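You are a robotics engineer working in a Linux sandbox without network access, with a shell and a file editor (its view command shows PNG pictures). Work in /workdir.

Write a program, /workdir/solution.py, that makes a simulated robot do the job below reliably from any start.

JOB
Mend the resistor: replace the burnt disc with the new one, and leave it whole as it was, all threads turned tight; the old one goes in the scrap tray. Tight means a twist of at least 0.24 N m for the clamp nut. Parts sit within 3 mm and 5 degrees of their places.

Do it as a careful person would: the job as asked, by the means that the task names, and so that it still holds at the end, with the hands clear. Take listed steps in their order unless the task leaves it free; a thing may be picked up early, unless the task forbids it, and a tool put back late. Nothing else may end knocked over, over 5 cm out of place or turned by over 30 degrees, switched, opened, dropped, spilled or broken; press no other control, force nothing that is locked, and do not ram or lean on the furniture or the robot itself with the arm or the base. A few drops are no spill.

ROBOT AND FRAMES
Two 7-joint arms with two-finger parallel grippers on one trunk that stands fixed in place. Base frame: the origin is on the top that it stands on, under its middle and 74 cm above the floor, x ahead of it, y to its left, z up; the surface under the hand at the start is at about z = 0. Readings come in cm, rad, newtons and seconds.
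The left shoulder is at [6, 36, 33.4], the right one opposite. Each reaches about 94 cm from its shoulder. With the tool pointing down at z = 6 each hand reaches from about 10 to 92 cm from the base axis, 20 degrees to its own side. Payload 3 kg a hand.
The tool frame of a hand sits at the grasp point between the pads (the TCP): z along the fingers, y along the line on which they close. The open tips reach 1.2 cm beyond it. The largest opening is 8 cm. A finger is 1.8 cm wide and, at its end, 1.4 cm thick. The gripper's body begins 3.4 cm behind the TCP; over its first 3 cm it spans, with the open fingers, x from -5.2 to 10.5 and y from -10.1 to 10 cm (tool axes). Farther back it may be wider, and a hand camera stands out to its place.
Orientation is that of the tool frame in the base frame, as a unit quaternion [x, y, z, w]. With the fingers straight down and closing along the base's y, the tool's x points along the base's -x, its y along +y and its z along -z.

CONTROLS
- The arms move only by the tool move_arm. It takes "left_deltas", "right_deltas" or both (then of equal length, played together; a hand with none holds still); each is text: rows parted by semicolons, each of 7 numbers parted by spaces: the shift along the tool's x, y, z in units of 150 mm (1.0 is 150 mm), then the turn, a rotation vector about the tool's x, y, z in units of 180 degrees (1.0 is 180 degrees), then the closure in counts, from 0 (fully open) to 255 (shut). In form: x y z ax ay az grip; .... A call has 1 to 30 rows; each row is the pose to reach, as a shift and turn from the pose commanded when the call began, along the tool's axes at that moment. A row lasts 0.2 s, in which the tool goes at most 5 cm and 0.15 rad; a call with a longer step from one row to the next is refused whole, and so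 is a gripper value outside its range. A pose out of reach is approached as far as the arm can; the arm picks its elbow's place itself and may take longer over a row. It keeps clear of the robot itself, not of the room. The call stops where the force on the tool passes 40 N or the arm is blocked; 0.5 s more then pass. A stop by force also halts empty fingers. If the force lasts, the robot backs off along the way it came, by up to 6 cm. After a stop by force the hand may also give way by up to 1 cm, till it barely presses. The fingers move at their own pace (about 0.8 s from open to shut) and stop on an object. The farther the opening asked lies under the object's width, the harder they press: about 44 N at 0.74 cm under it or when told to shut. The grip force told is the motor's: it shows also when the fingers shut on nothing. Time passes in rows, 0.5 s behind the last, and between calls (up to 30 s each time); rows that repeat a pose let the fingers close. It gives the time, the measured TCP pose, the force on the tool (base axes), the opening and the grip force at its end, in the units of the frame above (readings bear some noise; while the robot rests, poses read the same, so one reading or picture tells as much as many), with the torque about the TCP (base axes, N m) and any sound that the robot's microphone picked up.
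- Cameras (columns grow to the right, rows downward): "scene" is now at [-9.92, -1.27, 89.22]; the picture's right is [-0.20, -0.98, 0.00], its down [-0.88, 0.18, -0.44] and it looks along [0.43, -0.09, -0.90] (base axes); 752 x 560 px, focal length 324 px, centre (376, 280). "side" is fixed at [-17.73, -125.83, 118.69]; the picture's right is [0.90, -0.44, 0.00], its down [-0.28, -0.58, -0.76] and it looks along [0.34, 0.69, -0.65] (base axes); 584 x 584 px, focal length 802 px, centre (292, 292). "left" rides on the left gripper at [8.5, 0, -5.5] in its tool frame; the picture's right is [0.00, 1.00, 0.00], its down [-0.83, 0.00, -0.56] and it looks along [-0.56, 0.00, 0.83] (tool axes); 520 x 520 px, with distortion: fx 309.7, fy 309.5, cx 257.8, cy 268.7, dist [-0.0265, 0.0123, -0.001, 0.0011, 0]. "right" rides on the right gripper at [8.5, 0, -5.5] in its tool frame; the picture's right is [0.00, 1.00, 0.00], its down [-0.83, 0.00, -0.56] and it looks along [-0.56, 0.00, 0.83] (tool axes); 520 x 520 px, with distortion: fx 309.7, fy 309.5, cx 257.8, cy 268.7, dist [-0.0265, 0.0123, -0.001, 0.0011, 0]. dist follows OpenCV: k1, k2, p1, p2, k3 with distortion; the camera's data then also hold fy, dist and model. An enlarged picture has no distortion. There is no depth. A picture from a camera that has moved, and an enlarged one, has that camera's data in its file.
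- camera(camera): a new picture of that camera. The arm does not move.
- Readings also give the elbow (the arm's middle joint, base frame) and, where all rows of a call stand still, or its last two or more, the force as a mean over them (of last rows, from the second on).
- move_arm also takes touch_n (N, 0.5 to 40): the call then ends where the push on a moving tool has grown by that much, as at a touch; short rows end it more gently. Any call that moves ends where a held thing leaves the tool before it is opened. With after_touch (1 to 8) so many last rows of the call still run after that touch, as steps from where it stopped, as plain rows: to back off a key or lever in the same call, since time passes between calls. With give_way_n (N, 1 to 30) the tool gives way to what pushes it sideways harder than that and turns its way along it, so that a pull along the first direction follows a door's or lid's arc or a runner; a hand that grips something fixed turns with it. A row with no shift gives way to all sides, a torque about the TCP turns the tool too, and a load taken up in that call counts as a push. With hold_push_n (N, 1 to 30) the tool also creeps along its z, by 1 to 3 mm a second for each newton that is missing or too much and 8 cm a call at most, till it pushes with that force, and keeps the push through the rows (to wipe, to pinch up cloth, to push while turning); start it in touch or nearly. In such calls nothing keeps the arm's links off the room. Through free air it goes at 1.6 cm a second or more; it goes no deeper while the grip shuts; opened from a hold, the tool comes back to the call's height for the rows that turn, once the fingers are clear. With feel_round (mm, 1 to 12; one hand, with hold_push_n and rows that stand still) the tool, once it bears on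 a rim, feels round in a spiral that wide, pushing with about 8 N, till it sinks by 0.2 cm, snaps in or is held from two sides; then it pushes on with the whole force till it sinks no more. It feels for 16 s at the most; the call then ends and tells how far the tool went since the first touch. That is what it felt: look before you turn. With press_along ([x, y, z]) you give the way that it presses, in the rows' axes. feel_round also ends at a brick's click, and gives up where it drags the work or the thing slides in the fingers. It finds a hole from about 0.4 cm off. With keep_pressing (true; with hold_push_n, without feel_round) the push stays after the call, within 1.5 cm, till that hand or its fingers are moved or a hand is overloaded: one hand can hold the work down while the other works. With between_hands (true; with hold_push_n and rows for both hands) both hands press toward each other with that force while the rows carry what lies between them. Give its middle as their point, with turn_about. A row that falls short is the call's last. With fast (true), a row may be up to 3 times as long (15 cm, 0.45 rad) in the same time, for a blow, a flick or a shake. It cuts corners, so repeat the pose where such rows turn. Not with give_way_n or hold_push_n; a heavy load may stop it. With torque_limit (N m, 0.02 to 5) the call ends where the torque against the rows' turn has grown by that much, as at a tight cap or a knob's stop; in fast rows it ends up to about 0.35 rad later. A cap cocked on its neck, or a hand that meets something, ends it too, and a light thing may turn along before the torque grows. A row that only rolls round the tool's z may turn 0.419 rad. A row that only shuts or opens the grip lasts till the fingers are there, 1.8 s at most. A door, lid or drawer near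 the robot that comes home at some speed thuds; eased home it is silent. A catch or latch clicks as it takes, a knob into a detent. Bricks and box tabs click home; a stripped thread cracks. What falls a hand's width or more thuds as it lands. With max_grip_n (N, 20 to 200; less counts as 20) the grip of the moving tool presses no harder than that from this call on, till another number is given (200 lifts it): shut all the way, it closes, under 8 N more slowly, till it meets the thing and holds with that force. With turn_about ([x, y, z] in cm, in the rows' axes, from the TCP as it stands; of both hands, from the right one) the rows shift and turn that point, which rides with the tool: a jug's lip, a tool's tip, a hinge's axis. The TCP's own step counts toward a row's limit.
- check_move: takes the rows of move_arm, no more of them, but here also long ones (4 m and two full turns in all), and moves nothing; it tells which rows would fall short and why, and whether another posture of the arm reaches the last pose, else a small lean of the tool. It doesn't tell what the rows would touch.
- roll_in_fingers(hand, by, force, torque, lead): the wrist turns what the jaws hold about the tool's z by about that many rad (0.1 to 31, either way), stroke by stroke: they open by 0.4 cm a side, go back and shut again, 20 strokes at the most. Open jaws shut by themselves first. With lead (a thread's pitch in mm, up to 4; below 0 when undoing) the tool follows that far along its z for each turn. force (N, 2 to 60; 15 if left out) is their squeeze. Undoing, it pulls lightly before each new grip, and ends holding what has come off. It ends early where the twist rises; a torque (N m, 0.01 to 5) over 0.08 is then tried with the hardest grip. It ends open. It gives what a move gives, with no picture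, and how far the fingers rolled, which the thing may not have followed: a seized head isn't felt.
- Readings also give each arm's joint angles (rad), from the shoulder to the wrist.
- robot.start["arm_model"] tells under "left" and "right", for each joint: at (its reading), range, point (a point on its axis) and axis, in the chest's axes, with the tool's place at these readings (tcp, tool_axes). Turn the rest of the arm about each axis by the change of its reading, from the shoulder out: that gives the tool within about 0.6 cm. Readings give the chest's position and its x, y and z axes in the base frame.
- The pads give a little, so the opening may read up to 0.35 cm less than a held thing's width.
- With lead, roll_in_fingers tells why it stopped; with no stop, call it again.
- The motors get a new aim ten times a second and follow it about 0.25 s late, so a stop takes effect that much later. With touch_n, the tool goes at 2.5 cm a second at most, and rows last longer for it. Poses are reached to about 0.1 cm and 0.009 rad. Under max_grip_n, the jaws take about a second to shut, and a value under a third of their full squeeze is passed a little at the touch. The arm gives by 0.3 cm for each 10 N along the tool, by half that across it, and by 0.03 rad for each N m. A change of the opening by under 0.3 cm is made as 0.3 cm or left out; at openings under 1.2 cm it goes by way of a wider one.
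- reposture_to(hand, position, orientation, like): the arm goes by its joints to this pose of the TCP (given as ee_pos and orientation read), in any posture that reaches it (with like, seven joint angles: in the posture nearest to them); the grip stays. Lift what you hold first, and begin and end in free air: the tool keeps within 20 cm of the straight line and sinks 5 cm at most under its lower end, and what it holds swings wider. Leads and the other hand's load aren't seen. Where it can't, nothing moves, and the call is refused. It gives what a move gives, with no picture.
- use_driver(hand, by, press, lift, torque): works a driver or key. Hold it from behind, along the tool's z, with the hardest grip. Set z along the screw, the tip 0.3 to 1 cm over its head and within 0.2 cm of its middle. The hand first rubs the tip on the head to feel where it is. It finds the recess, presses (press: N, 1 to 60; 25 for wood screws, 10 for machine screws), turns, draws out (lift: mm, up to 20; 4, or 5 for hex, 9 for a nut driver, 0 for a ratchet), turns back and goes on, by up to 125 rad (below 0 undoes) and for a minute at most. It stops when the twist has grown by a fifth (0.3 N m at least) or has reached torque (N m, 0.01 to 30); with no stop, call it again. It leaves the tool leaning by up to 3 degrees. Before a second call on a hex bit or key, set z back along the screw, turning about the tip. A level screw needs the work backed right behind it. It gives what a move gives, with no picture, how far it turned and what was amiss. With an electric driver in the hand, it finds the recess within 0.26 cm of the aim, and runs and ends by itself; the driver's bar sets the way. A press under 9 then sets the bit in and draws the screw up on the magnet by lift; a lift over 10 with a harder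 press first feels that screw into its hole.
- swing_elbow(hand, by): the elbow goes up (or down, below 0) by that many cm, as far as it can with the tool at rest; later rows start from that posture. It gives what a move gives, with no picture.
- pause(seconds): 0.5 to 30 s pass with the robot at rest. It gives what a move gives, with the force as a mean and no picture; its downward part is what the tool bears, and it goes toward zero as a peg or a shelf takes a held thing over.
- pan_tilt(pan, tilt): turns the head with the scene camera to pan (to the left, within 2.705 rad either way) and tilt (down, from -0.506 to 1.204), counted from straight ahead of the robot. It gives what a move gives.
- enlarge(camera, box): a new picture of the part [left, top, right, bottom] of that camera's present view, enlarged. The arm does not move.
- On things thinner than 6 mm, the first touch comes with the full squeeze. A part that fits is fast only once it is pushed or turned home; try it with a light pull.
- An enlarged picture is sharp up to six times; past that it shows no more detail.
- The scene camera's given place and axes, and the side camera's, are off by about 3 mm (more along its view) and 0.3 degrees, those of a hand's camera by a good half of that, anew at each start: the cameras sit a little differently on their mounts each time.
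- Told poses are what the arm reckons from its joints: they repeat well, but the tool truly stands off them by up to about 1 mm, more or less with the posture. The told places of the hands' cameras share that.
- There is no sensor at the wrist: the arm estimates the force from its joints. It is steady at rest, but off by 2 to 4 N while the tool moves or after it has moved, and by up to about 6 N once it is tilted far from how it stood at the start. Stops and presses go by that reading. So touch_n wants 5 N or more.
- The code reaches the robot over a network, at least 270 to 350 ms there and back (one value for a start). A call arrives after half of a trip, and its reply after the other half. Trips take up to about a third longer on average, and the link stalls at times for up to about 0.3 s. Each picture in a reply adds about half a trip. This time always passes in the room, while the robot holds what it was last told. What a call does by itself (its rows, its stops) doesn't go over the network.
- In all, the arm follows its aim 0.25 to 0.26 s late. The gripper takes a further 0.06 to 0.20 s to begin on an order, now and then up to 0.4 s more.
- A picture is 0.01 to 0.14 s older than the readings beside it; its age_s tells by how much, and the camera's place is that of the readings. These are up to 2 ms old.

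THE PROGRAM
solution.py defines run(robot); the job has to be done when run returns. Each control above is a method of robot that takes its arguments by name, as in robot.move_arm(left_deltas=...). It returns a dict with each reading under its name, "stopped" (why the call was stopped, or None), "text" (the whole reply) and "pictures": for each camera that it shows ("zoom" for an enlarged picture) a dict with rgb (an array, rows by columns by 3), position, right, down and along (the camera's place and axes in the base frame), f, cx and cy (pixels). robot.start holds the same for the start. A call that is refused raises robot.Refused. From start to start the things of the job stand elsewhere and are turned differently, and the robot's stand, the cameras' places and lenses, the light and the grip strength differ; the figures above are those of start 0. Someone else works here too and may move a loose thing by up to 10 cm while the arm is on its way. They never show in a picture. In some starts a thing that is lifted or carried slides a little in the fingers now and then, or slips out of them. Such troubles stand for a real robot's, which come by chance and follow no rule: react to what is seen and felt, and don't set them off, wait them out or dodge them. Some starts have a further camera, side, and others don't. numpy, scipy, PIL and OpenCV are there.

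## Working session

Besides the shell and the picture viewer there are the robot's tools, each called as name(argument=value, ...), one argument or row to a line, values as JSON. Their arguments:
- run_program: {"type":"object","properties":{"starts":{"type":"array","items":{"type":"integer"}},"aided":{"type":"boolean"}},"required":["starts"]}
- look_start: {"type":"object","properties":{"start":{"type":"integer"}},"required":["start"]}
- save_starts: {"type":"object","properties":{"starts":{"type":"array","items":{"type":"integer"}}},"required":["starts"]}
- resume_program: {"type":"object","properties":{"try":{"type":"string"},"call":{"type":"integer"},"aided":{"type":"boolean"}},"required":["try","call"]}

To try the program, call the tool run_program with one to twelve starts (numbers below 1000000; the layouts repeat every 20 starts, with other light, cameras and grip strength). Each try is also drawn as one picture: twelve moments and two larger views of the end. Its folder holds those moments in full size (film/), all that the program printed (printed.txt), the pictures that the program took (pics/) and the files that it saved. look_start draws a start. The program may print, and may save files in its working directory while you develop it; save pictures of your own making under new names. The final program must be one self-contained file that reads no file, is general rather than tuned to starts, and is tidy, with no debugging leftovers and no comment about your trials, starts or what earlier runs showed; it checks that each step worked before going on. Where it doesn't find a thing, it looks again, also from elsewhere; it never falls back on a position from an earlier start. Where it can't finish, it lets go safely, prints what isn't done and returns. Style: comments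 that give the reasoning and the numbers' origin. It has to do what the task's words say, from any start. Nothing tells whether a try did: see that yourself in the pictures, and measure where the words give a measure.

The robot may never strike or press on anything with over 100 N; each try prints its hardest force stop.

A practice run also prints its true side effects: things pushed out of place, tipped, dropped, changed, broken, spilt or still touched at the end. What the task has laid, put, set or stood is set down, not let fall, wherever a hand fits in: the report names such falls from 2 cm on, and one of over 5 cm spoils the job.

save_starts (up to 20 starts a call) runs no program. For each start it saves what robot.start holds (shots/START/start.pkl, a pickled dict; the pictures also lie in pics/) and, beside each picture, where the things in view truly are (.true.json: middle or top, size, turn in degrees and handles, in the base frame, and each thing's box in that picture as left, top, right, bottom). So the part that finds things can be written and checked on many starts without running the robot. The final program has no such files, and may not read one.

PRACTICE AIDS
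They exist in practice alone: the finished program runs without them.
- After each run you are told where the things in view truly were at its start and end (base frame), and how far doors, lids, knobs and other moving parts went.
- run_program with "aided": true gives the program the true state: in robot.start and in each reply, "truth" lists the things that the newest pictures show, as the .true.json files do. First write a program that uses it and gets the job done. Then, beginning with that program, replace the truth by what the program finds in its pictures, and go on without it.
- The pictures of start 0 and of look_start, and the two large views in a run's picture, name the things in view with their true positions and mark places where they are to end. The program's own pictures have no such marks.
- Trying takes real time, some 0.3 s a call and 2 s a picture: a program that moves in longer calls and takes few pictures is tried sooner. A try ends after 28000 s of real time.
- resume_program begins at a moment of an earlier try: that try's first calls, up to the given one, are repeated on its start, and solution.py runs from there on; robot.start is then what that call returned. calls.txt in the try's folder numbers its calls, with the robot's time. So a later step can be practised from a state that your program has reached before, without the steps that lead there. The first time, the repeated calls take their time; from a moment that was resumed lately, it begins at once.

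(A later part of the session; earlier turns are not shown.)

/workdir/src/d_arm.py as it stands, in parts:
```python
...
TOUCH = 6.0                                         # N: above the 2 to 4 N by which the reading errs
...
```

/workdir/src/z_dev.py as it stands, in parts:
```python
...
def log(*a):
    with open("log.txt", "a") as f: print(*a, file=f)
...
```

```bash
cd /workdir && cat > lg.sh <<'E'
#!/bin/bash
# usage: lg.sh run from to
grep -v "^     truth" runs/$1*/log.txt | sed -E "s/'right_deltas': //; s/move_arm //; s/ the force on the tool changed.*/ TOUCH/; s/array//g" | cut -c1-${4:-200} | sed -n "${2:-1},${3:-9999}p"
E
chmod +x lg.sh; ./lg.sh 011 1 235
```

```text
  #1 3.3 {'left_deltas': '13 rows'} p[35.97, 53.99, 43.94] F[-0.9, 2.1, 1.8] Tz 0.22 w8.0 j[-0.02 -0.73 -0.39  2.41 -0.26  1.43 -0.28]  
survey()
  #2 5.8 {'8 rows'} p[35.94, -54.0, 44.01] F[-0.5, 2.2, 0.4] Tz 0.08 w8.0 j[-0.15 -0.7  -0.3   2.41 -0.19  1.42 -0.35]  
  #3 enlarge {'camera': 'scene', 'box': [131, 123, 552, 437]}
    Solid(centre=([31.5, -5.3,  0. ]), yaw=np.float64(0.0), size=(10.0, 13.0, 1.0), radius=0.0, hollow=False) Solid(centre=([ 33.7, -33.2,   0. ]), yaw=np.float64(-90.0), size=(12.0, 13.0, 3.0), radiu
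calibrate()
  #4 11.3 {'14 rows'} p[31.54, -5.32, 22.38] F[-1.2, -0.2, 0.9] Tz 0.15 w8.0 j[ 0.41 -0.31  0.48  2.68  0.21  0.75  0.12]  
fit_stack(2.0)
  #5 enlarge {'camera': 'right', 'box': [139, 165, 379, 405]}
     fits [([30.765, -5.602, 0.111], np.float64(0.96)), ([30.775, -5.595, 0.08], np.float64(0.96))]
   -> Fit(base=([30.77, -5.6 ,  0.11]), axis=([0., 0., 1.]), share=np.float64(0.9642276422764228))
  #6 15.8 {'14 rows'} p[30.81, -5.6, 22.46] F[-1.2, 1.1, 1.4] Tz 0.11 w8.0 j[ 0.67 -0.31  0.23  2.71  0.1   0.74 -1.37]  
fit_stack(1.0)
  #7 enlarge {'camera': 'right', 'box': [162, 187, 357, 382]}
     fits [([31.045, -5.757, 0.036], np.float64(0.98)), ([31.053, -5.766, 0.063], np.float64(0.98))]
   -> Fit(base=([31.05, -5.76,  0.04]), axis=([0., 0., 1.]), share=np.float64(0.9801084990958409))
  #8 22.2 {'23 rows'} p[31.03, -5.74, 22.53] F[0.2, 0.9, -0.6] Tz 0.16 w8.0 j[ 0.22 -0.38  0.69  2.69  0.34  0.78  1.34]  
  #9 23.6 {'3 rows'} p[31.03, -5.76, 22.52] F[0.1, 1.5, 0.8] Tz 0.12 w8.0 j[ 0.18 -0.4   0.73  2.69  0.38  0.78  1.58]  
fit_stack(1.0)
  #10 enlarge {'camera': 'right', 'box': [160, 186, 355, 381]}
     fits [([30.931, -5.341, 0.07], np.float64(0.95)), ([30.939, -5.351, 0.04], np.float64(0.95))]
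   -> Fit(base=([30.93, -5.34,  0.07]), axis=([0., 0., 1.]), share=np.float64(0.9536178107606679))
   rod [30.988, -5.549, 0.0] camera error [0.207, 0.074, -0.072]
burnt_is_on_top()
   burnt_is_on_top -> False
bring(clamp nut, mat)
lift_off(clamp nut)
undo(clamp nut, 15.6)
  #11 25.8 {'3 rows'} p[30.98, -5.54, 20.26] F[-2.0, 1.6, -0.5] Tz 0.11 w4.5 j[ 0.16 -0.32  0.77  2.7   0.35  0.71  1.59]  
  #12 26.9 {'1 rows'} p[30.97, -5.55, 17.23] F[0.2, 0.8, 0.8] Tz 0.22 w4.5 j[ 0.12 -0.23  0.81  2.73  0.3   0.58  1.63]  
  #13 28.3 {'1 rows'} p[31.01, -5.53, 17.25] F[-3.6, -1.0, 10.0] Tz 0.3 w3.18 j[ 0.12 -0.23  0.81  2.73  0.3   0.58  1.63]  
  #14 30.0 {'3 rows', 'hold_push_n': 12} p[31.0, -5.48, 17.22] F[-4.8, 5.4, 8.2] Tz 0.07 w3.16 j[ 0.24 -0.2   0.69  2.73  0.24  0.58  0.9 ]  
  #15 33.3 {'12 rows'} p[31.03, -5.45, 17.31] F[-2.6, 0.1, 10.8] Tz 0.06 w3.18 j[ 0.73 -0.17  0.16  2.74  0.05  0.56 -3.21]  
  #16 37.6 {'14 rows'} p[30.99, -5.56, 16.89] F[-1.7, 0.0, -1.0] Tz 0.15 w4.18 j[ 0.18 -0.2   0.74  2.74  0.25  0.56  1.68]  
  #17 38.7 {'1 rows'} p[30.96, -5.56, 17.34] F[0.2, 1.1, -0.5] Tz 0.19 w4.18 j[ 0.2  -0.22  0.73  2.73  0.27  0.59  1.65]  
  #18 39.9 {'1 rows'} p[30.97, -5.56, 17.34] F[0.2, 1.1, -0.5] Tz 0.2 w4.18 j[ 0.2  -0.22  0.73  2.73  0.27  0.59  1.65]  
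  #19 41.3 {'1 rows'} p[30.97, -5.43, 17.32] F[-0.1, 4.7, 1.2] Tz 0.18 w3.18 j[ 0.19 -0.21  0.74  2.73  0.26  0.58  1.67]  
  #20 45.1 {'14 rows'} p[31.03, -5.45, 17.4] F[-0.5, 1.7, 2.7] Tz 0.12 w3.18 j[ 0.79 -0.17  0.1   2.73  0.04  0.57 -3.21]  
  #21 49.0 {'14 rows'} p[31.01, -5.53, 17.3] F[-0.7, 1.9, 0.3] Tz 0.05 w4.18 j[ 0.17 -0.22  0.76  2.73  0.27  0.59  1.67]  
  #22 50.0 {'1 rows'} p[30.98, -5.56, 17.54] F[-1.1, 0.7, 0.2] Tz 0.06 w4.18 j[ 0.18 -0.23  0.75  2.73  0.28  0.59  1.64]  
  #23 51.3 {'1 rows'} p[31.02, -5.55, 17.52] F[-0.4, 1.0, 1.1] Tz 0.06 w3.18 j[ 0.18 -0.23  0.75  2.73  0.28  0.59  1.64]  
  #24 55.0 {'14 rows'} p[30.97, -5.53, 17.64] F[0.8, 0.9, 3.3] Tz -0.03 w3.18 j[ 0.8  -0.17  0.09  2.74  0.03  0.58 -3.21]  
  #25 59.0 {'14 rows'} p[30.98, -5.55, 17.49] F[-0.2, 0.8, 1.0] Tz 0.03 w4.18 j[ 0.18 -0.23  0.75  2.73  0.27  0.59  1.65]  
  #26 60.0 {'1 rows'} p[30.97, -5.54, 17.59] F[-0.8, 0.5, -0.8] Tz 0.02 w4.18 j[ 0.18 -0.23  0.75  2.73  0.28  0.6   1.65]  
  #27 61.8 {'1 rows'} p[31.01, -5.51, 17.59] F[0.7, 2.2, 0.5] Tz 0.06 w3.18 j[ 0.18 -0.23  0.75  2.73  0.28  0.6   1.65]  
  #28 65.5 {'14 rows'} p[30.96, -5.48, 17.68] F[-0.5, -1.7, 2.7] Tz 0.03 w3.18 j[ 0.79 -0.17  0.1   2.73  0.03  0.58 -3.21]  
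  #29 69.4 {'14 rows'} p[31.0, -5.5, 17.52] F[0.2, 1.2, 0.9] Tz 0.04 w4.28 j[ 0.22 -0.22  0.71  2.73  0.26  0.58  1.66]  
  #30 70.5 {'1 rows'} p[31.01, -5.62, 17.73] F[-0.3, 1.3, 0.2] Tz 0.01 w4.28 j[ 0.22 -0.23  0.7   2.73  0.27  0.6   1.65]  
  #31 71.6 {'1 rows'} p[30.91, -5.45, 17.61] F[-0.6, 0.6, 0.0] Tz 0.03 w4.28 j[ 0.21 -0.22  0.71  2.72  0.26  0.61  1.67]  
  #32 72.6 {'1 rows'} p[30.97, -5.59, 17.6] F[-0.2, 0.3, 0.1] Tz -0.02 w4.28 j[ 0.21 -0.22  0.71  2.73  0.25  0.6   1.67]  
  #33 74.4 {'1 rows'} p[31.02, -5.55, 17.61] F[3.0, 2.7, 0.8] Tz 0.07 w3.18 j[ 0.22 -0.22  0.71  2.73  0.26  0.59  1.66]  
  #34 78.0 {'14 rows'} p[31.03, -5.63, 17.71] F[1.9, -0.7, 3.7] Tz 0.12 w3.18 j[ 0.83 -0.18  0.06  2.74  0.01  0.58 -3.19]  
  #35 81.9 {'14 rows'} p[31.06, -5.61, 17.66] F[-0.6, 0.5, -0.5] Tz 0.26 w4.28 j[ 0.19 -0.23  0.74  2.73  0.27  0.59  1.66]  
  #36 82.9 {'1 rows'} p[30.96, -5.54, 17.74] F[-1.4, 0.1, 0.4] Tz 0.2 w4.28 j[ 0.19 -0.23  0.74  2.73  0.27  0.6   1.66]  
  #37 84.9 {'1 rows'} p[31.0, -5.51, 17.72] F[3.5, 0.8, 0.0] Tz 0.25 w3.18 j[ 0.19 -0.23  0.74  2.72  0.27  0.61  1.65]  
  #38 88.7 {'14 rows'} p[31.08, -5.53, 17.82] F[2.9, -2.4, 1.6] Tz 0.18 w3.18 j[ 0.8  -0.18  0.08  2.73  0.03  0.59 -3.21]  
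  #39 93.0 {'14 rows'} p[30.94, -5.51, 17.72] F[-0.5, 0.6, -1.7] Tz 0.14 w4.28 j[ 0.22 -0.22  0.71  2.73  0.25  0.61  1.67]  
  #40 94.1 {'1 rows'} p[31.04, -5.55, 17.83] F[-0.2, 1.2, -0.2] Tz 0.15 w4.28 j[ 0.23 -0.23  0.7   2.73  0.27  0.6   1.65]  
  #41 95.3 {'1 rows'} p[30.92, -5.55, 17.83] F[-1.7, 1.5, -0.7] Tz 0.1 w4.28 j[ 0.22 -0.23  0.7   2.73  0.26  0.61  1.66]  
  #42 96.3 {'1 rows'} p[31.05, -5.58, 17.9] F[-1.6, 1.0, 0.6] Tz 0.01 w4.28 j[ 0.23 -0.23  0.7   2.73  0.27  0.6   1.66]  
  #43 98.1 {'1 rows'} p[31.04, -5.59, 17.9] F[-1.4, 1.1, 1.1] Tz 0.0 w3.18 j[ 0.23 -0.23  0.7   2.73  0.27  0.6   1.66]  
  #44 101.7 {'14 rows'} p[31.03, -5.57, 18.0] F[-0.4, -0.4, 2.0] Tz 0.15 w3.18 j[ 0.84 -0.18  0.05  2.73  0.01  0.59 -3.19]  
  #45 105.6 {'14 rows'} p[31.04, -5.57, 17.88] F[0.0, 1.2, 0.3] Tz 0.14 w4.28 j[ 0.24 -0.23  0.68  2.73  0.25  0.6   1.68]  
  #46 106.6 {'1 rows'} p[30.95, -5.56, 17.98] F[-0.6, 0.5, -0.8] Tz 0.1 w4.28 j[ 0.25 -0.23  0.68  2.73  0.25  0.61  1.67]  
  #47 107.7 {'1 rows'} p[30.95, -5.56, 17.97] F[-0.6, 0.5, -0.8] Tz 0.08 w4.28 j[ 0.25 -0.23  0.68  2.73  0.25  0.61  1.67]  
  #48 108.8 {'1 rows'} p[31.03, -5.5, 17.93] F[0.8, 1.0, 0.1] Tz 0.07 w4.28 j[ 0.24 -0.22  0.68  2.72  0.25  0.61  1.67]  
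  #49 110.2 {'1 rows'} p[30.98, -5.52, 17.93] F[-2.0, 0.2, 0.2] Tz 0.05 w3.18 j[ 0.24 -0.23  0.68  2.73  0.25  0.61  1.67]  
  #50 113.9 {'14 rows'} p[31.05, -5.5, 17.98] F[1.3, 0.6, 1.2] Tz 0.0 w3.18 j[ 0.84 -0.18  0.05  2.73  0.02  0.59 -3.19]  
holds_fast()
  #51 116.2 {'7 rows', 'touch_n': 7.0} p[31.03, -5.54, 18.55] F[-0.1, 1.0, -0.5] Tz 0.07 w3.18 j[ 0.84 -0.2   0.05  2.73  0.02  0.61 -3.19]  
   holds_fast -> False
  #52 117.3 {'1 rows', 'touch_n': 8.0} p[31.03, -5.55, 19.21] F[-0.3, 0.4, -0.9] Tz 0.05 w3.18 j[ 0.84 -0.22  0.05  2.72  0.02  0.63 -3.19]  
   lift_off -> True
park(clamp nut)
free_spot(clamp nut, -0.10279143649223285)
   free_spot -> Pose(point=([36.99, 12.45,  1.65]), yaw=np.float64(-25.37168006914107), lean=np.float64(-0.10279143649223285))
  #53 128.3 {'23 rows'} p[34.95, 6.17, 22.43] F[-0.9, 0.1, -1.1] Tz 0.27 w3.18 j[ 0.66  0.04  0.31  2.32 -0.02  0.78 -0.15]  
  #54 132.5 {'17 rows'} p[36.96, 12.49, 3.28] F[-1.4, 0.0, -0.9] Tz 0.15 w3.18 j[ 0.84  0.6   0.15  2.09 -0.2   0.45  1.57]  
set_down(clamp nut, Pose(point=([36.99, 12.45,  1.65]), yaw=np.float64(-25.37168006914107), lean=np.float64(-0.10279143649223285)))
  #55 135.1 {'9 rows', 'touch_n': 6.0} p[36.98, 12.47, 1.63] F[-1.2, -0.3, 0.2] Tz 0.08 w3.18 j[ 0.85  0.64  0.14  2.08 -0.2   0.43  1.59] stopped in row 9 (right hand): TOUCH
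  #56 136.4 {'1 rows'} p[36.97, 12.48, 1.62] F[-1.2, -0.1, -0.2] Tz 0.07 w4.48 j[ 0.85  0.64  0.14  2.08 -0.2   0.43  1.59]  
  #57 137.6 {'2 rows'} p[36.86, 12.35, 8.63] F[-0.2, 0.3, -1.1] Tz 0.0 w4.48 j[ 0.82  0.47  0.17  2.13 -0.15  0.55  1.55]  
sight(clamp nut, [36.99 12.45  1.65], 1.5)
  #58 enlarge {'camera': 'right', 'box': [189, 192, 333, 336]}
     fits [([37.036, 12.417, -0.0], np.float64(0.98)), ([36.418, 12.739, -0.0], np.float64(0.27))]
   sight -> [37.04 12.42 -0.  ]
burnt_is_on_top()
   burnt_is_on_top -> False
bring(pressure plate, mat)
lift_off(pressure plate)
pose_at_rod(pressure plate, 14.4)
   pose_at_rod -> Pose(point=([30.99, -5.55, 15.85]), yaw=np.float64(-25.37168006914107), lean=0.0)
  #59 141.2 {'10 rows'} p[31.1, -5.52, 22.55] F[0.1, -0.3, -0.5] Tz 0.11 w5.98 j[ 0.72 -0.3   0.17  2.7   0.07  0.74  1.27]  
measure_rod()
fit_stack(1.0)
  #60 enlarge {'camera': 'right', 'box': [168, 170, 344, 347]}
     fits [([31.104, -5.587, 0.005], np.float64(0.98)), ([31.552, -5.859, -0.0], np.float64(0.33))]
   -> Fit(base=([31.1 , -5.59,  0.  ]), axis=([0., 0., 1.]), share=np.float64(0.9760147601476015))
     refine [31.032, -5.603, 0.0] [0.0, 0.0, 1.0] 0.8
   rod [31.032, -5.603, 0.0]
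close_on(pressure plate, Pose(point=([31.03, -5.6 , 15.85]), yaw=np.float64(-25.06994955739748), lean=0.0))
  #61 143.2 {'2 rows'} p[31.06, -5.66, 17.29] F[1.0, 1.0, 0.0] Tz 0.14 w5.98 j[ 0.7  -0.17  0.19  2.73  0.06  0.57  1.27]  
  #62 144.8 {'1 rows', 'touch_n': 6.0} p[30.94, -5.6, 15.83] F[0.2, -0.3, 0.0] Tz 0.0 w5.98 j[ 0.7  -0.13  0.19  2.75  0.05  0.51  1.28]  
  #63 146.2 {'1 rows'} p[30.97, -5.54, 15.82] F[-0.3, -0.9, 0.2] Tz 0.07 w3.84 j[ 0.7  -0.13  0.19  2.75  0.05  0.51  1.28]  
   close_on -> True
  #64 148.3 {'1 rows', 'touch_n': 8.0} p[30.96, -5.58, 19.09] F[-0.6, 0.4, -1.6] Tz -0.01 w3.76 j[ 0.7  -0.22  0.19  2.73  0.07  0.63  1.27]  
   lift_off -> True
park(pressure plate)
free_spot(pressure plate, -0.13675371393401636)
   free_spot -> Pose(point=([28.03, 15.4 ,  1.45]), yaw=np.float64(-25.471860892518627), lean=np.float64(-0.13675371393401636))
  #65 156.8 {'11 rows'} p[28.08, 15.54, 2.96] F[-0.6, 0.9, -2.1] Tz 0.1 w3.76 j[ 0.94  0.59  0.2   2.14 -0.27  0.43  1.8 ]  
set_down(pressure plate, Pose(point=([28.03, 15.4 ,  1.45]), yaw=np.float64(-25.471860892518627), lean=np.float64(-0.13675371393401636)))
  #66 159.1 {'8 rows', 'touch_n': 6.0} p[28.03, 15.36, 1.46] F[0.5, 0.9, -0.1] Tz 0.22 w3.76 j[ 0.95  0.62  0.18  2.13 -0.28  0.41  1.81] stopped in row 7 (right hand): TOUCH
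  #67 160.6 {'1 rows'} p[28.03, 15.36, 1.46] F[1.6, -0.2, 0.0] Tz 0.22 w5.16 j[ 0.95  0.62  0.18  2.13 -0.28  0.41  1.81]  
  #68 161.9 {'2 rows'} p[28.12, 15.4, 8.44] F[-0.7, -0.4, 0.7] Tz 0.01 w5.16 j[ 0.91  0.46  0.24  2.18 -0.22  0.53  1.76]  
sight(pressure plate, [28.03 15.4   1.45], 1.5)
  #69 enlarge {'camera': 'right', 'box': [178, 181, 336, 339]}
     fits [([28.086, 15.271, 0.041], np.float64(0.99)), ([28.695, 15.06, -0.0], np.float64(0.2))]
   sight -> [28.09 15.27  0.04]
burnt_is_on_top()
pose_at_rod(top disc, 12.2)
   pose_at_rod -> Pose(point=([31.03, -5.6 , 14.35]), yaw=np.float64(-25.471860892518627), lean=0.0)
  #70 165.3 {'10 rows'} p[31.1, -5.57, 22.55] F[-0.5, 0.9, -1.0] Tz -0.06 w6.36 j[ 0.71 -0.3   0.18  2.69  0.08  0.75  1.26]  
measure_rod()
fit_stack(1.0)
  #71 enlarge {'camera': 'right', 'box': [175, 166, 340, 331]}
     fits [([31.086, -5.572, -0.008], np.float64(0.97)), ([30.395, -5.004, -0.0], np.float64(0.34))]
   -> Fit(base=([31.09, -5.57, -0.01]), axis=([0., 0., 1.]), share=np.float64(0.9715447154471545))
     refine [31.018, -5.6, -0.0] [0.0, 0.0, 1.0] 0.85
   rod [31.018, -5.6, 0.0]
   burnt_is_on_top -> False
bring(top disc, mat)
lift_off(top disc)
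pose_at_rod(top disc, 12.2)
   pose_at_rod -> Pose(point=([31.02, -5.6 , 14.35]), yaw=np.float64(-25.453366172380562), lean=0.0)
measure_rod()
fit_stack(1.0)
  #72 enlarge {'camera': 'right', 'box': [175, 166, 340, 331]}
     fits [([31.083, -5.579, -0.009], np.float64(0.97)), ([30.364, -4.988, 0.001], np.float64(0.35))]
   -> Fit(base=([31.08, -5.58, -0.01]), axis=([0., 0., 1.]), share=np.float64(0.9654471544715447))
     refine [31.012, -5.609, -0.0] [0.0, 0.0, 1.0] 0.85
   rod [31.012, -5.609, 0.0]
close_on(top disc, Pose(point=([31.01, -5.61, 14.35]), yaw=np.float64(-25.2932006138019), lean=0.0))
  #73 168.0 {'2 rows'} p[31.04, -5.6, 16.8] F[-0.8, -0.1, 1.0] Tz 0.2 w6.36 j[ 0.69 -0.15  0.2   2.74  0.06  0.55  1.28]  
  #74 169.8 {'1 rows', 'touch_n': 6.0} p[30.98, -5.68, 14.32] F[-0.1, 1.3, 0.2] Tz 0.18 w6.36 j[ 0.68 -0.08  0.21  2.75  0.04  0.47  1.31]  
  #75 171.8 {'1 rows'} p[30.98, -5.61, 14.35] F[-1.4, 1.1, -1.3] Tz 0.15 w4.3 j[ 0.68 -0.08  0.21  2.75  0.03  0.47  1.31]  
   close_on -> True
  #76 174.8 {'2 rows', 'touch_n': 8.0} p[30.94, -5.65, 19.77] F[0.0, 0.9, -2.0] Tz 0.06 w4.3 j[ 0.69 -0.24  0.21  2.72  0.07  0.65  1.28]  
   lift_off -> True
park(top disc)
free_spot(top disc, -0.05088385980200664)
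   free_spot -> Pose(point=([46.01, 12.39,  2.15]), yaw=np.float64(-25.455201468830673), lean=np.float64(-0.05088385980200664))
  #77 183.1 {'12 rows'} p[46.06, 12.52, 3.75] F[0.2, 0.0, -1.1] Tz 0.24 w4.3 j[ 0.75  0.7   0.13  1.89 -0.16  0.56  1.43]  
set_down(top disc, Pose(point=([46.01, 12.39,  2.15]), yaw=np.float64(-25.455201468830673), lean=np.float64(-0.05088385980200664)))
  #78 185.8 {'9 rows', 'touch_n': 6.0} p[46.06, 12.46, 2.14] F[0.6, 0.1, -0.9] Tz 0.02 w4.3 j[ 0.75  0.73  0.12  1.87 -0.16  0.55  1.42] stopped in row 9 (right hand): TOUCH
  #79 187.0 {'1 rows'} p[46.06, 12.37, 2.14] F[-0.6, -0.1, -1.1] Tz 0.08 w5.6 j[ 0.76  0.73  0.12  1.87 -0.15  0.55  1.43]  
  #80 188.4 {'2 rows'} p[45.99, 12.41, 9.11] F[0.2, -0.2, 0.6] Tz 0.06 w5.6 j[ 0.74  0.58  0.14  1.91 -0.13  0.66  1.41]  
sight(top disc, [46.01 12.39  2.15], 1.5)
  #81 enlarge {'camera': 'right', 'box': [177, 178, 340, 342]}
     fits [([46.116, 12.373, -0.039], np.float64(0.97)), ([46.258, 12.377, -0.008], np.float64(0.42))]
   sight -> [46.12 12.37 -0.04]
burnt_is_on_top()
   burnt_is_on_top -> False
bring(upper fin, mat)
lift_off(upper fin)
pose_at_rod(upper fin, 10.799999999999999)
   pose_at_rod -> Pose(point=([31.28, -5.74, 12.45]), yaw=np.float64(-25.455201468830673), lean=50.0)
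  #82 192.3 {'11 rows'} p[31.23, -5.74, 22.51] F[0.8, -1.6, -0.8] Tz 0.07 w7.4 j[ 0.38 -0.01  0.18  2.44  0.73  1.35  0.59]  
measure_rod()
fit_stack(1.0)
  #83 enlarge {'camera': 'right', 'box': [188, 306, 326, 444]}
     fits [([31.066, -5.637, -0.007], np.float64(0.99)), ([30.419, -5.64, -0.0], np.float64(0.17))]
   -> Fit(base=([31.07, -5.64, -0.01]), axis=([0., 0., 1.]), share=np.float64(0.9924242424242424))
     refine [31.053, -5.661, -0.0] [0.0, 0.0, 1.0] 0.92
   rod [31.053, -5.661, 0.0]
close_on(upper fin, Pose(point=([31.32, -5.79, 12.45]), yaw=np.float64(-25.427918949639405), lean=50.0))
  #84 194.3 {'2 rows'} p[31.36, -5.81, 14.15] F[1.9, -0.3, -0.6] Tz 0.2 w7.4 j[0.39 0.19 0.19 2.45 0.75 1.17 0.49]  
  #85 195.8 {'1 rows', 'touch_n': 6.0} p[31.29, -5.83, 12.43] F[1.7, -1.5, 0.3] Tz 0.14 w7.4 j[0.4  0.23 0.19 2.44 0.76 1.14 0.47]  
  #86 197.8 {'1 rows'} p[31.32, -5.76, 12.47] F[1.7, -0.4, -0.2] Tz 0.18 w5.26 j[0.4  0.24 0.19 2.44 0.76 1.14 0.47]  
   close_on -> True
  #87 201.4 {'2 rows', 'touch_n': 8.0} p[31.29, -5.81, 19.27] F[1.8, 0.1, -2.5] Tz 0.23 w5.26 j[0.38 0.06 0.19 2.45 0.74 1.28 0.55]  
   lift_off -> True
park(upper fin)
free_spot(upper fin, 50.00256119270118)
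   free_spot -> Pose(point=([19.18,  0.61,  1.65]), yaw=np.float64(64.45082598004254), lean=np.float64(50.00256119270118))
  #88 206.4 {'18 rows'} p[19.2, 0.59, 3.01] F[-0.2, -0.7, -0.3] Tz 0.13 w5.26 j[ 0.78  0.68  0.41  2.07 -0.18  1.33  0.23]  
set_down(upper fin, Pose(point=([19.18,  0.61,  1.65]), yaw=np.float64(64.45082598004254), lean=np.float64(50.00256119270118)))
  #89 208.8 {'8 rows', 'touch_n': 6.0} p[19.17, 0.63, 1.64] F[1.1, 1.9, -1.4] Tz 0.19 w5.26 j[ 0.79  0.71  0.4   2.06 -0.19  1.31  0.24] stopped in row 8 (right hand): TOUCH
  #90 210.1 {'1 rows'} p[19.17, 0.63, 1.64] F[1.2, 1.6, -1.7] Tz 0.2 w6.66 j[ 0.79  0.71  0.4   2.06 -0.19  1.31  0.24]  
  #91 211.4 {'2 rows'} p[19.17, 0.54, 8.72] F[1.0, 1.3, -1.1] Tz 0.23 w6.66 j[ 0.74  0.54  0.46  2.11 -0.13  1.42  0.2 ]  
sight(upper fin, [19.18  0.61  1.65], 1.5)
  #92 enlarge {'camera': 'right', 'box': [172, 297, 343, 468]}
     fits [([19.047, 0.285, -0.057], np.float64(1.0)), ([19.042, 0.284, -0.047], np.float64(0.98))]
   sight -> [19.05  0.29 -0.06]
burnt_is_on_top()
pose_at_rod(middle disc, 8.600000000000001)
   pose_at_rod -> Pose(point=([31.18, -5.39, 10.5 ]), yaw=np.float64(64.45082598004254), lean=50.0)
  #93 214.5 {'8 rows'} p[31.19, -5.36, 22.44] F[-0.7, 0.9, -1.7] Tz 0.23 w6.36 j[ 0.57  0.26  0.41  2.07 -0.19  1.71 -0.05]  
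measure_rod()
fit_stack(1.0)
  #94 enlarge {'camera': 'right', 'box': [194, 307, 323, 436]}
     fits [([31.094, -5.614, -0.006], np.float64(0.99)), ([31.056, -5.216, -0.0], np.float64(0.28))]
   -> Fit(base=([31.09, -5.61, -0.01]), axis=([0., 0., 1.]), share=np.float64(0.9871382636655949))
     refine [31.079, -5.615, -0.0] [0.0, 0.0, 1.0] 0.95
   rod [31.079, -5.615, 0.0]
   burnt_is_on_top -> True
bring(burnt disc, tray)
lift_off(burnt disc)
pose_at_rod(burnt disc, 8.600000000000001)
   pose_at_rod -> Pose(point=([31.21, -5.34, 10.5 ]), yaw=np.float64(64.46505443342845), lean=50.0)
measure_rod()
fit_stack(1.0)
  #95 enlarge {'camera': 'right', 'box': [194, 308, 323, 437]}
     fits [([31.097, -5.607, -0.007], np.float64(0.98)), ([31.077, -5.2, 0.0], np.float64(0.27))]
   -> Fit(base=([31.1 , -5.61, -0.01]), axis=([0., 0., 1.]), share=np.float64(0.9839228295819936))
     refine [31.083, -5.608, -0.0] [0.0, 0.0, 1.0] 0.93
   rod [31.083, -5.608, 0.0]
close_on(burnt disc, Pose(point=([31.21, -5.34, 10.5 ]), yaw=np.float64(64.19131270829615), lean=50.0))
  #96 217.3 {'3 rows'} p[31.16, -5.33, 12.93] F[1.0, 1.3, -1.8] Tz 0.23 w6.36 j[ 0.58  0.45  0.38  2.09 -0.25  1.53  0.01]  
  #97 219.1 {'1 rows', 'touch_n': 6.0} p[31.24, -5.32, 10.64] F[1.2, 1.2, -1.5] Tz 0.11 w6.36 j[ 0.59  0.49  0.37  2.09 -0.27  1.48  0.03]  
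  #98 221.1 {'1 rows'} p[31.22, -5.33, 10.64] F[1.2, 1.3, -1.8] Tz 0.12 w4.3 j[ 0.59  0.49  0.37  2.09 -0.27  1.48  0.03]  
   close_on -> True
  #99 225.4 {'2 rows', 'touch_n': 8.0} p[31.31, -5.3, 19.48] F[1.6, -0.1, -1.9] Tz 0.19 w4.3 j[ 0.57  0.31  0.4   2.08 -0.21  1.65 -0.03]  
   lift_off -> True
scrap(burnt disc)
  #100 228.0 {'8 rows'} p[39.71, -26.26, 14.68] F[0.3, -0.5, -1.1] Tz 0.16 w4.3 j[ 0.26  0.13  0.16  2.44 -0.32  1.25 -0.23]  
  #101 enlarge {'camera': 'right', 'box': [85, 50, 433, 399]}
  #102 230.2 {'4 rows'} p[32.89, -34.54, 6.18] F[0.4, 1.8, -2.3] Tz 0.16 w4.3 j[ 0.18  0.18  0.06  2.72 -0.51  0.91 -0.17]  
set_down(burnt disc, Pose(point=([ 32.89, -34.67,   2.7 ]), yaw=np.float64(49.46685495956443), lean=40.0))
  #103 233.8 {'15 rows', 'touch_n': 6.0} p[32.87, -34.67, 2.77] F[-0.7, 0.5, -2.2] Tz 0.29 w4.3 j[ 0.18  0.31  0.04  2.69 -0.56  0.83 -0.11] stopped in row 14 (right hand): TOUCH
  #104 235.2 {'1 rows'} p[32.88, -34.66, 2.79] F[-0.6, 0.4, -1.5] Tz 0.29 w5.6 j[ 0.18  0.31  0.04  2.69 -0.56  0.83 -0.11]  
  #105 236.4 {'2 rows'} p[32.92, -34.66, 9.74] F[0.6, 1.2, -2.2] Tz 0.21 w5.6 j[ 0.18  0.06  0.07  2.74 -0.46  1.   -0.22]  
sight(burnt disc, [ 32.89 -34.67   2.7 ], 1.5)
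  #106 enlarge {'camera': 'right', 'box': [184, 280, 333, 429]}
     fits [([32.802, -34.68, 0.402], np.float64(1.0)), ([32.484, -34.694, 0.401], np.float64(0.35))]
```

View /workdir/runs/011_start0/film.png

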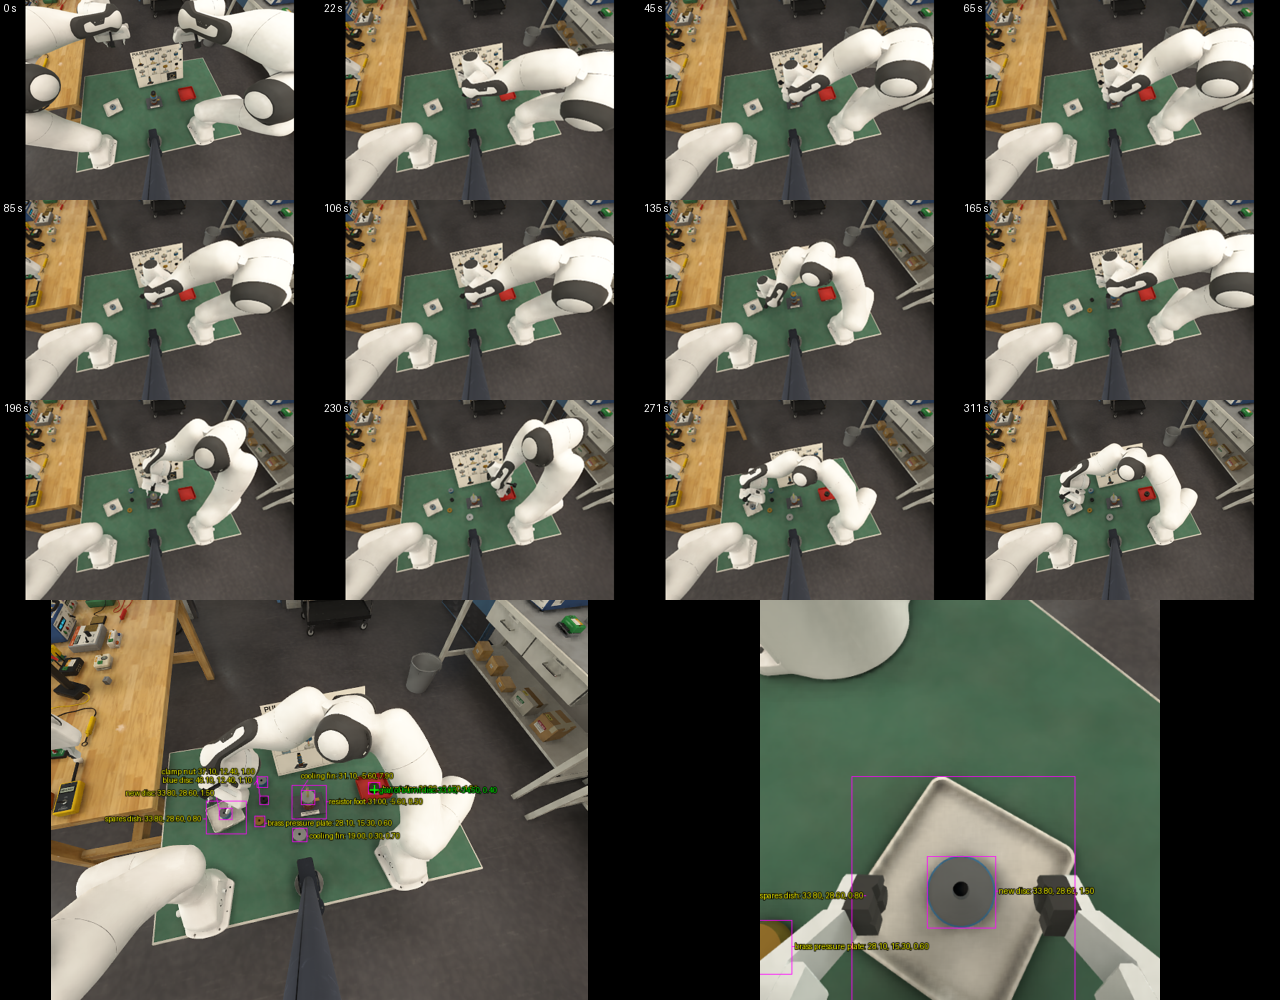

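```bash
cd /workdir && ./lg.sh 011 235 330
```

```text
     fits [([32.802, -34.68, 0.402], np.float64(1.0)), ([32.484, -34.694, 0.401], np.float64(0.35))]
   sight -> [ 32.8  -34.68   0.4 ]
bring(new disc, rod)
pick_up(new disc)
  #107 242.3 {'21 rows'} p[34.08, 28.98, 9.07] F[2.0, 0.8, -1.6] Tz 0.3 w6.4 j[0.75 1.11 0.37 1.1  0.46 1.38 0.98]  
sight(new disc, [34.  29.   0.4], 2.0)
  #108 enlarge {'camera': 'right', 'box': [171, 293, 346, 468]}
     fits [([33.477, 28.294, 0.381], np.float64(0.95)), ([33.452, 28.19, 0.392], np.float64(0.52))]
   sight -> [33.48 28.29  0.38]
close_on(new disc, Pose(point=([33.77, 28.24,  2.28]), yaw=np.float64(-10.53314504043557), lean=50.0))
  #109 244.1 {'1 rows'} p[33.81, 28.26, 4.81] F[1.4, -0.7, -1.5] Tz 0.15 w6.4 j[0.75 1.17 0.36 1.1  0.46 1.33 0.94]  
  #110 246.2 {'1 rows', 'touch_n': 6.0} p[33.76, 28.25, 2.64] F[2.6, -0.2, 0.5] Tz 0.2 w6.4 j[0.76 1.2  0.35 1.09 0.46 1.31 0.93] stopped in row 1 (right hand): TOUCH
  #111 247.3 {'1 rows'} p[33.76, 28.25, 2.65] F[2.7, 0.0, 0.5] Tz 0.18 w6.4 j[0.76 1.21 0.35 1.09 0.46 1.31 0.93]  
  #112 248.6 {'2 rows'} p[33.8, 28.18, 8.77] F[1.6, -0.2, -0.8] Tz 0.22 w6.4 j[0.73 1.08 0.37 1.17 0.47 1.35 0.95]  
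   close_on -> False
   pick_up -> False
pick_up(new disc)
  #113 251.3 {'9 rows'} p[33.75, 28.15, 9.23] F[0.7, 0.4, 0.3] Tz 0.11 w6.4 j[0.69 0.94 0.39 1.44 0.63 1.08 1.02]  
sight(new disc, [33.48 28.29  0.38], 2.0)
  #114 enlarge {'camera': 'right', 'box': [172, 290, 345, 463]}
     fits [([33.518, 28.309, 0.39], np.float64(0.96)), ([34.064, 28.586, 0.401], np.float64(0.1))]
   sight -> [33.52 28.31  0.39]
close_on(new disc, Pose(point=([33.79, 28.18,  2.29]), yaw=np.float64(-25.53314504043557), lean=50.0))
  #115 253.0 {'1 rows'} p[33.82, 28.18, 4.89] F[2.7, -1.2, 0.2] Tz 0.17 w6.4 j[0.7  1.03 0.38 1.4  0.62 1.04 0.98]  
  #116 255.2 {'1 rows', 'touch_n': 6.0} p[33.76, 28.21, 2.6] F[0.8, 0.6, 2.0] Tz 0.33 w6.4 j[0.71 1.07 0.38 1.37 0.62 1.02 0.96] stopped in row 1 (right hand): TOUCH
  #117 256.4 {'1 rows'} p[33.78, 28.16, 2.64] F[0.9, 1.3, 0.5] Tz 0.34 w6.4 j[0.71 1.07 0.38 1.36 0.62 1.03 0.97]  
  #118 257.9 {'2 rows'} p[33.8, 28.17, 8.73] F[2.7, 0.2, -0.1] Tz 0.29 w6.4 j[0.69 0.95 0.39 1.44 0.62 1.07 1.01]  
   close_on -> False
   pick_up -> False
pick_up(new disc)
  #119 260.6 {'8 rows'} p[33.74, 28.2, 9.24] F[1.1, -0.3, -0.5] Tz 0.13 w6.4 j[0.68 0.95 0.4  1.43 0.62 1.08 1.02]  
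sight(new disc, [33.52 28.31  0.39], 2.0)
  #120 enlarge {'camera': 'right', 'box': [173, 292, 346, 465]}
     fits [([33.589, 28.364, 0.382], np.float64(0.96)), ([33.503, 28.841, 0.399], np.float64(0.15))]
   sight -> [33.59 28.36  0.38]
close_on(new disc, Pose(point=([33.86, 28.23,  2.28]), yaw=np.float64(-25.53314504043557), lean=50.0))
  #121 262.3 {'1 rows'} p[33.94, 28.29, 4.94] F[2.7, 0.5, 0.1] Tz 0.32 w6.4 j[0.69 1.03 0.39 1.39 0.61 1.03 0.98]  
  #122 264.4 {'1 rows', 'touch_n': 6.0} p[33.78, 28.23, 2.63] F[1.8, 0.1, 0.1] Tz 0.21 w6.4 j[0.7  1.08 0.39 1.37 0.61 1.02 0.97] stopped in row 1 (right hand): TOUCH
  #123 265.4 {'1 rows'} p[33.78, 28.24, 2.64] F[1.7, 0.2, 0.1] Tz 0.22 w6.4 j[0.7  1.08 0.39 1.37 0.61 1.02 0.97]  
  #124 266.6 {'2 rows'} p[33.94, 28.17, 8.72] F[1.1, 0.6, -0.8] Tz 0.28 w6.4 j[0.68 0.96 0.4  1.43 0.61 1.07 1.01]  
   close_on -> False
   pick_up -> False
pick_up(new disc)
  #125 269.2 {'8 rows'} p[33.82, 28.36, 9.36] F[1.3, 1.5, 0.4] Tz 0.28 w6.4 j[0.68 0.95 0.41 1.43 0.61 1.08 1.03]  
sight(new disc, [33.59 28.36  0.38], 2.0)
  #126 enlarge {'camera': 'right', 'box': [170, 292, 342, 464]}
     fits [([33.662, 28.397, 0.392], np.float64(0.96)), ([34.188, 28.662, 0.4], np.float64(0.11))]
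   sight -> [33.66 28.4   0.39]
close_on(new disc, Pose(point=([33.93, 28.27,  2.29]), yaw=np.float64(-25.53314504043557), lean=50.0))
  #127 271.2 {'2 rows'} p[33.97, 28.18, 4.71] F[1.5, -0.5, -0.5] Tz 0.16 w6.4 j[0.69 1.04 0.4  1.39 0.6  1.04 0.99]  
  #128 273.3 {'1 rows', 'touch_n': 6.0} p[34.02, 28.23, 2.66] F[1.3, 1.8, -0.7] Tz 0.52 w6.4 j[0.69 1.08 0.39 1.36 0.6  1.02 0.98] stopped in row 1 (right hand): TOUCH
  #129 274.4 {'1 rows'} p[33.93, 28.26, 2.67] F[1.8, 1.8, -0.2] Tz 0.53 w6.4 j[0.69 1.08 0.39 1.36 0.6  1.02 0.98]  
  #130 275.7 {'2 rows'} p[33.95, 28.28, 8.81] F[2.8, 0.4, -0.5] Tz 0.28 w6.4 j[0.67 0.96 0.41 1.43 0.61 1.06 1.01]  
   close_on -> False
   pick_up -> False
pick_up(new disc)
  #131 278.3 {'8 rows'} p[33.96, 28.27, 9.34] F[1.0, -0.2, -0.2] Tz 0.23 w6.4 j[0.67 0.95 0.41 1.43 0.6  1.08 1.03]  
sight(new disc, [33.66 28.4   0.39], 2.0)
  #132 enlarge {'camera': 'right', 'box': [172, 290, 344, 462]}
     fits [([33.69, 28.4, 0.4], np.float64(0.95)), ([33.822, 28.396, 0.4], np.float64(0.42))]
   sight -> [33.69 28.4   0.4 ]
close_on(new disc, Pose(point=([33.96, 28.27,  2.3 ]), yaw=np.float64(-25.53314504043557), lean=50.0))
  #133 280.1 {'2 rows'} p[33.96, 28.22, 4.73] F[1.7, -0.3, -0.7] Tz 0.09 w6.4 j[0.68 1.04 0.41 1.39 0.6  1.03 0.99]  
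  #134 282.2 {'1 rows', 'touch_n': 6.0} p[33.9, 28.24, 2.64] F[0.9, 1.1, 0.0] Tz 0.21 w6.4 j[0.69 1.08 0.4  1.36 0.59 1.02 0.98] stopped in row 1 (right hand): TOUCH
  #135 283.3 {'1 rows'} p[33.92, 28.23, 2.64] F[0.9, 1.3, 0.2] Tz 0.21 w6.4 j[0.69 1.08 0.4  1.36 0.59 1.02 0.98]  
  #136 284.6 {'2 rows'} p[34.0, 28.24, 8.76] F[1.2, -0.2, -1.7] Tz 0.18 w6.4 j[0.67 0.96 0.41 1.42 0.6  1.07 1.03]  
   close_on -> False
   pick_up -> False
pick_up(new disc)
  #137 287.2 {'8 rows'} p[33.96, 28.36, 9.39] F[0.8, -0.8, -0.3] Tz 0.12 w6.4 j[0.67 0.95 0.42 1.42 0.6  1.08 1.03]  
sight(new disc, [33.69 28.4   0.4 ], 2.0)
  #138 enlarge {'camera': 'right', 'box': [171, 292, 343, 464]}
     fits [([33.743, 28.432, 0.389], np.float64(0.95)), ([33.693, 28.904, 0.399], np.float64(0.14))]
   sight -> [33.74 28.43  0.39]
close_on(new disc, Pose(point=([34.01, 28.3 ,  2.29]), yaw=np.float64(-25.53314504043557), lean=50.0))
  #139 289.1 {'2 rows'} p[34.01, 28.3, 4.79] F[1.4, 0.3, -0.7] Tz 0.3 w6.4 j[0.68 1.04 0.41 1.39 0.59 1.03 0.99]  
  #140 291.1 {'1 rows', 'touch_n': 6.0} p[33.99, 28.34, 2.63] F[-0.4, -0.1, -0.4] Tz 0.1 w6.4 j[0.69 1.09 0.4  1.35 0.58 1.03 0.99] stopped in row 1 (right hand): TOUCH
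  #141 292.2 {'1 rows'} p[34.0, 28.33, 2.63] F[-0.7, 0.0, -0.3] Tz 0.13 w6.4 j[0.69 1.09 0.4  1.35 0.58 1.03 0.99]  
  #142 293.4 {'2 rows'} p[34.07, 28.11, 8.76] F[1.3, 0.5, 0.7] Tz 0.32 w6.4 j[0.66 0.96 0.42 1.44 0.6  1.06 1.02]  
   close_on -> False
   pick_up -> False
pick_up(new disc)
  #143 296.2 {'9 rows'} p[33.89, 28.33, 9.36] F[1.1, -0.2, 0.3] Tz 0.09 w6.4 j[0.63 0.86 0.46 1.62 0.78 0.81 1.06]  
sight(new disc, [33.74 28.43  0.39], 2.0)
  #144 enlarge {'camera': 'right', 'box': [172, 294, 344, 466]}
     fits [([33.77, 28.455, 0.385], np.float64(0.94)), ([34.007, 28.937, 0.398], np.float64(0.13))]
   sight -> [33.77 28.45  0.38]
close_on(new disc, Pose(point=([34.  , 28.26,  2.28]), yaw=np.float64(-40.53314504043557), lean=50.0))
  #145 298.2 {'2 rows'} p[34.16, 28.24, 4.76] F[2.9, -0.2, 0.2] Tz 0.25 w6.4 j[0.65 0.96 0.45 1.58 0.77 0.78 1.02]  
  #146 300.2 {'1 rows', 'touch_n': 6.0} p[33.97, 28.26, 2.66] F[1.6, -0.4, -0.1] Tz 0.23 w6.4 j[0.66 1.   0.44 1.55 0.77 0.76 1.  ] stopped in row 1 (right hand): TOUCH
  #147 301.2 {'1 rows'} p[33.96, 28.25, 2.64] F[1.9, 0.4, 0.0] Tz 0.31 w6.4 j[0.66 1.   0.44 1.55 0.77 0.76 1.  ]  
  #148 302.4 {'2 rows'} p[33.92, 28.25, 8.78] F[1.4, -0.5, -0.7] Tz 0.22 w6.4 j[0.63 0.87 0.46 1.62 0.78 0.8  1.06]  
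   close_on -> False
   pick_up -> False
pick_up(new disc)
  #149 305.1 {'8 rows'} p[34.09, 28.34, 9.37] F[2.8, -0.4, 0.5] Tz 0.13 w6.4 j[0.63 0.86 0.46 1.63 0.77 0.8  1.06]  
```

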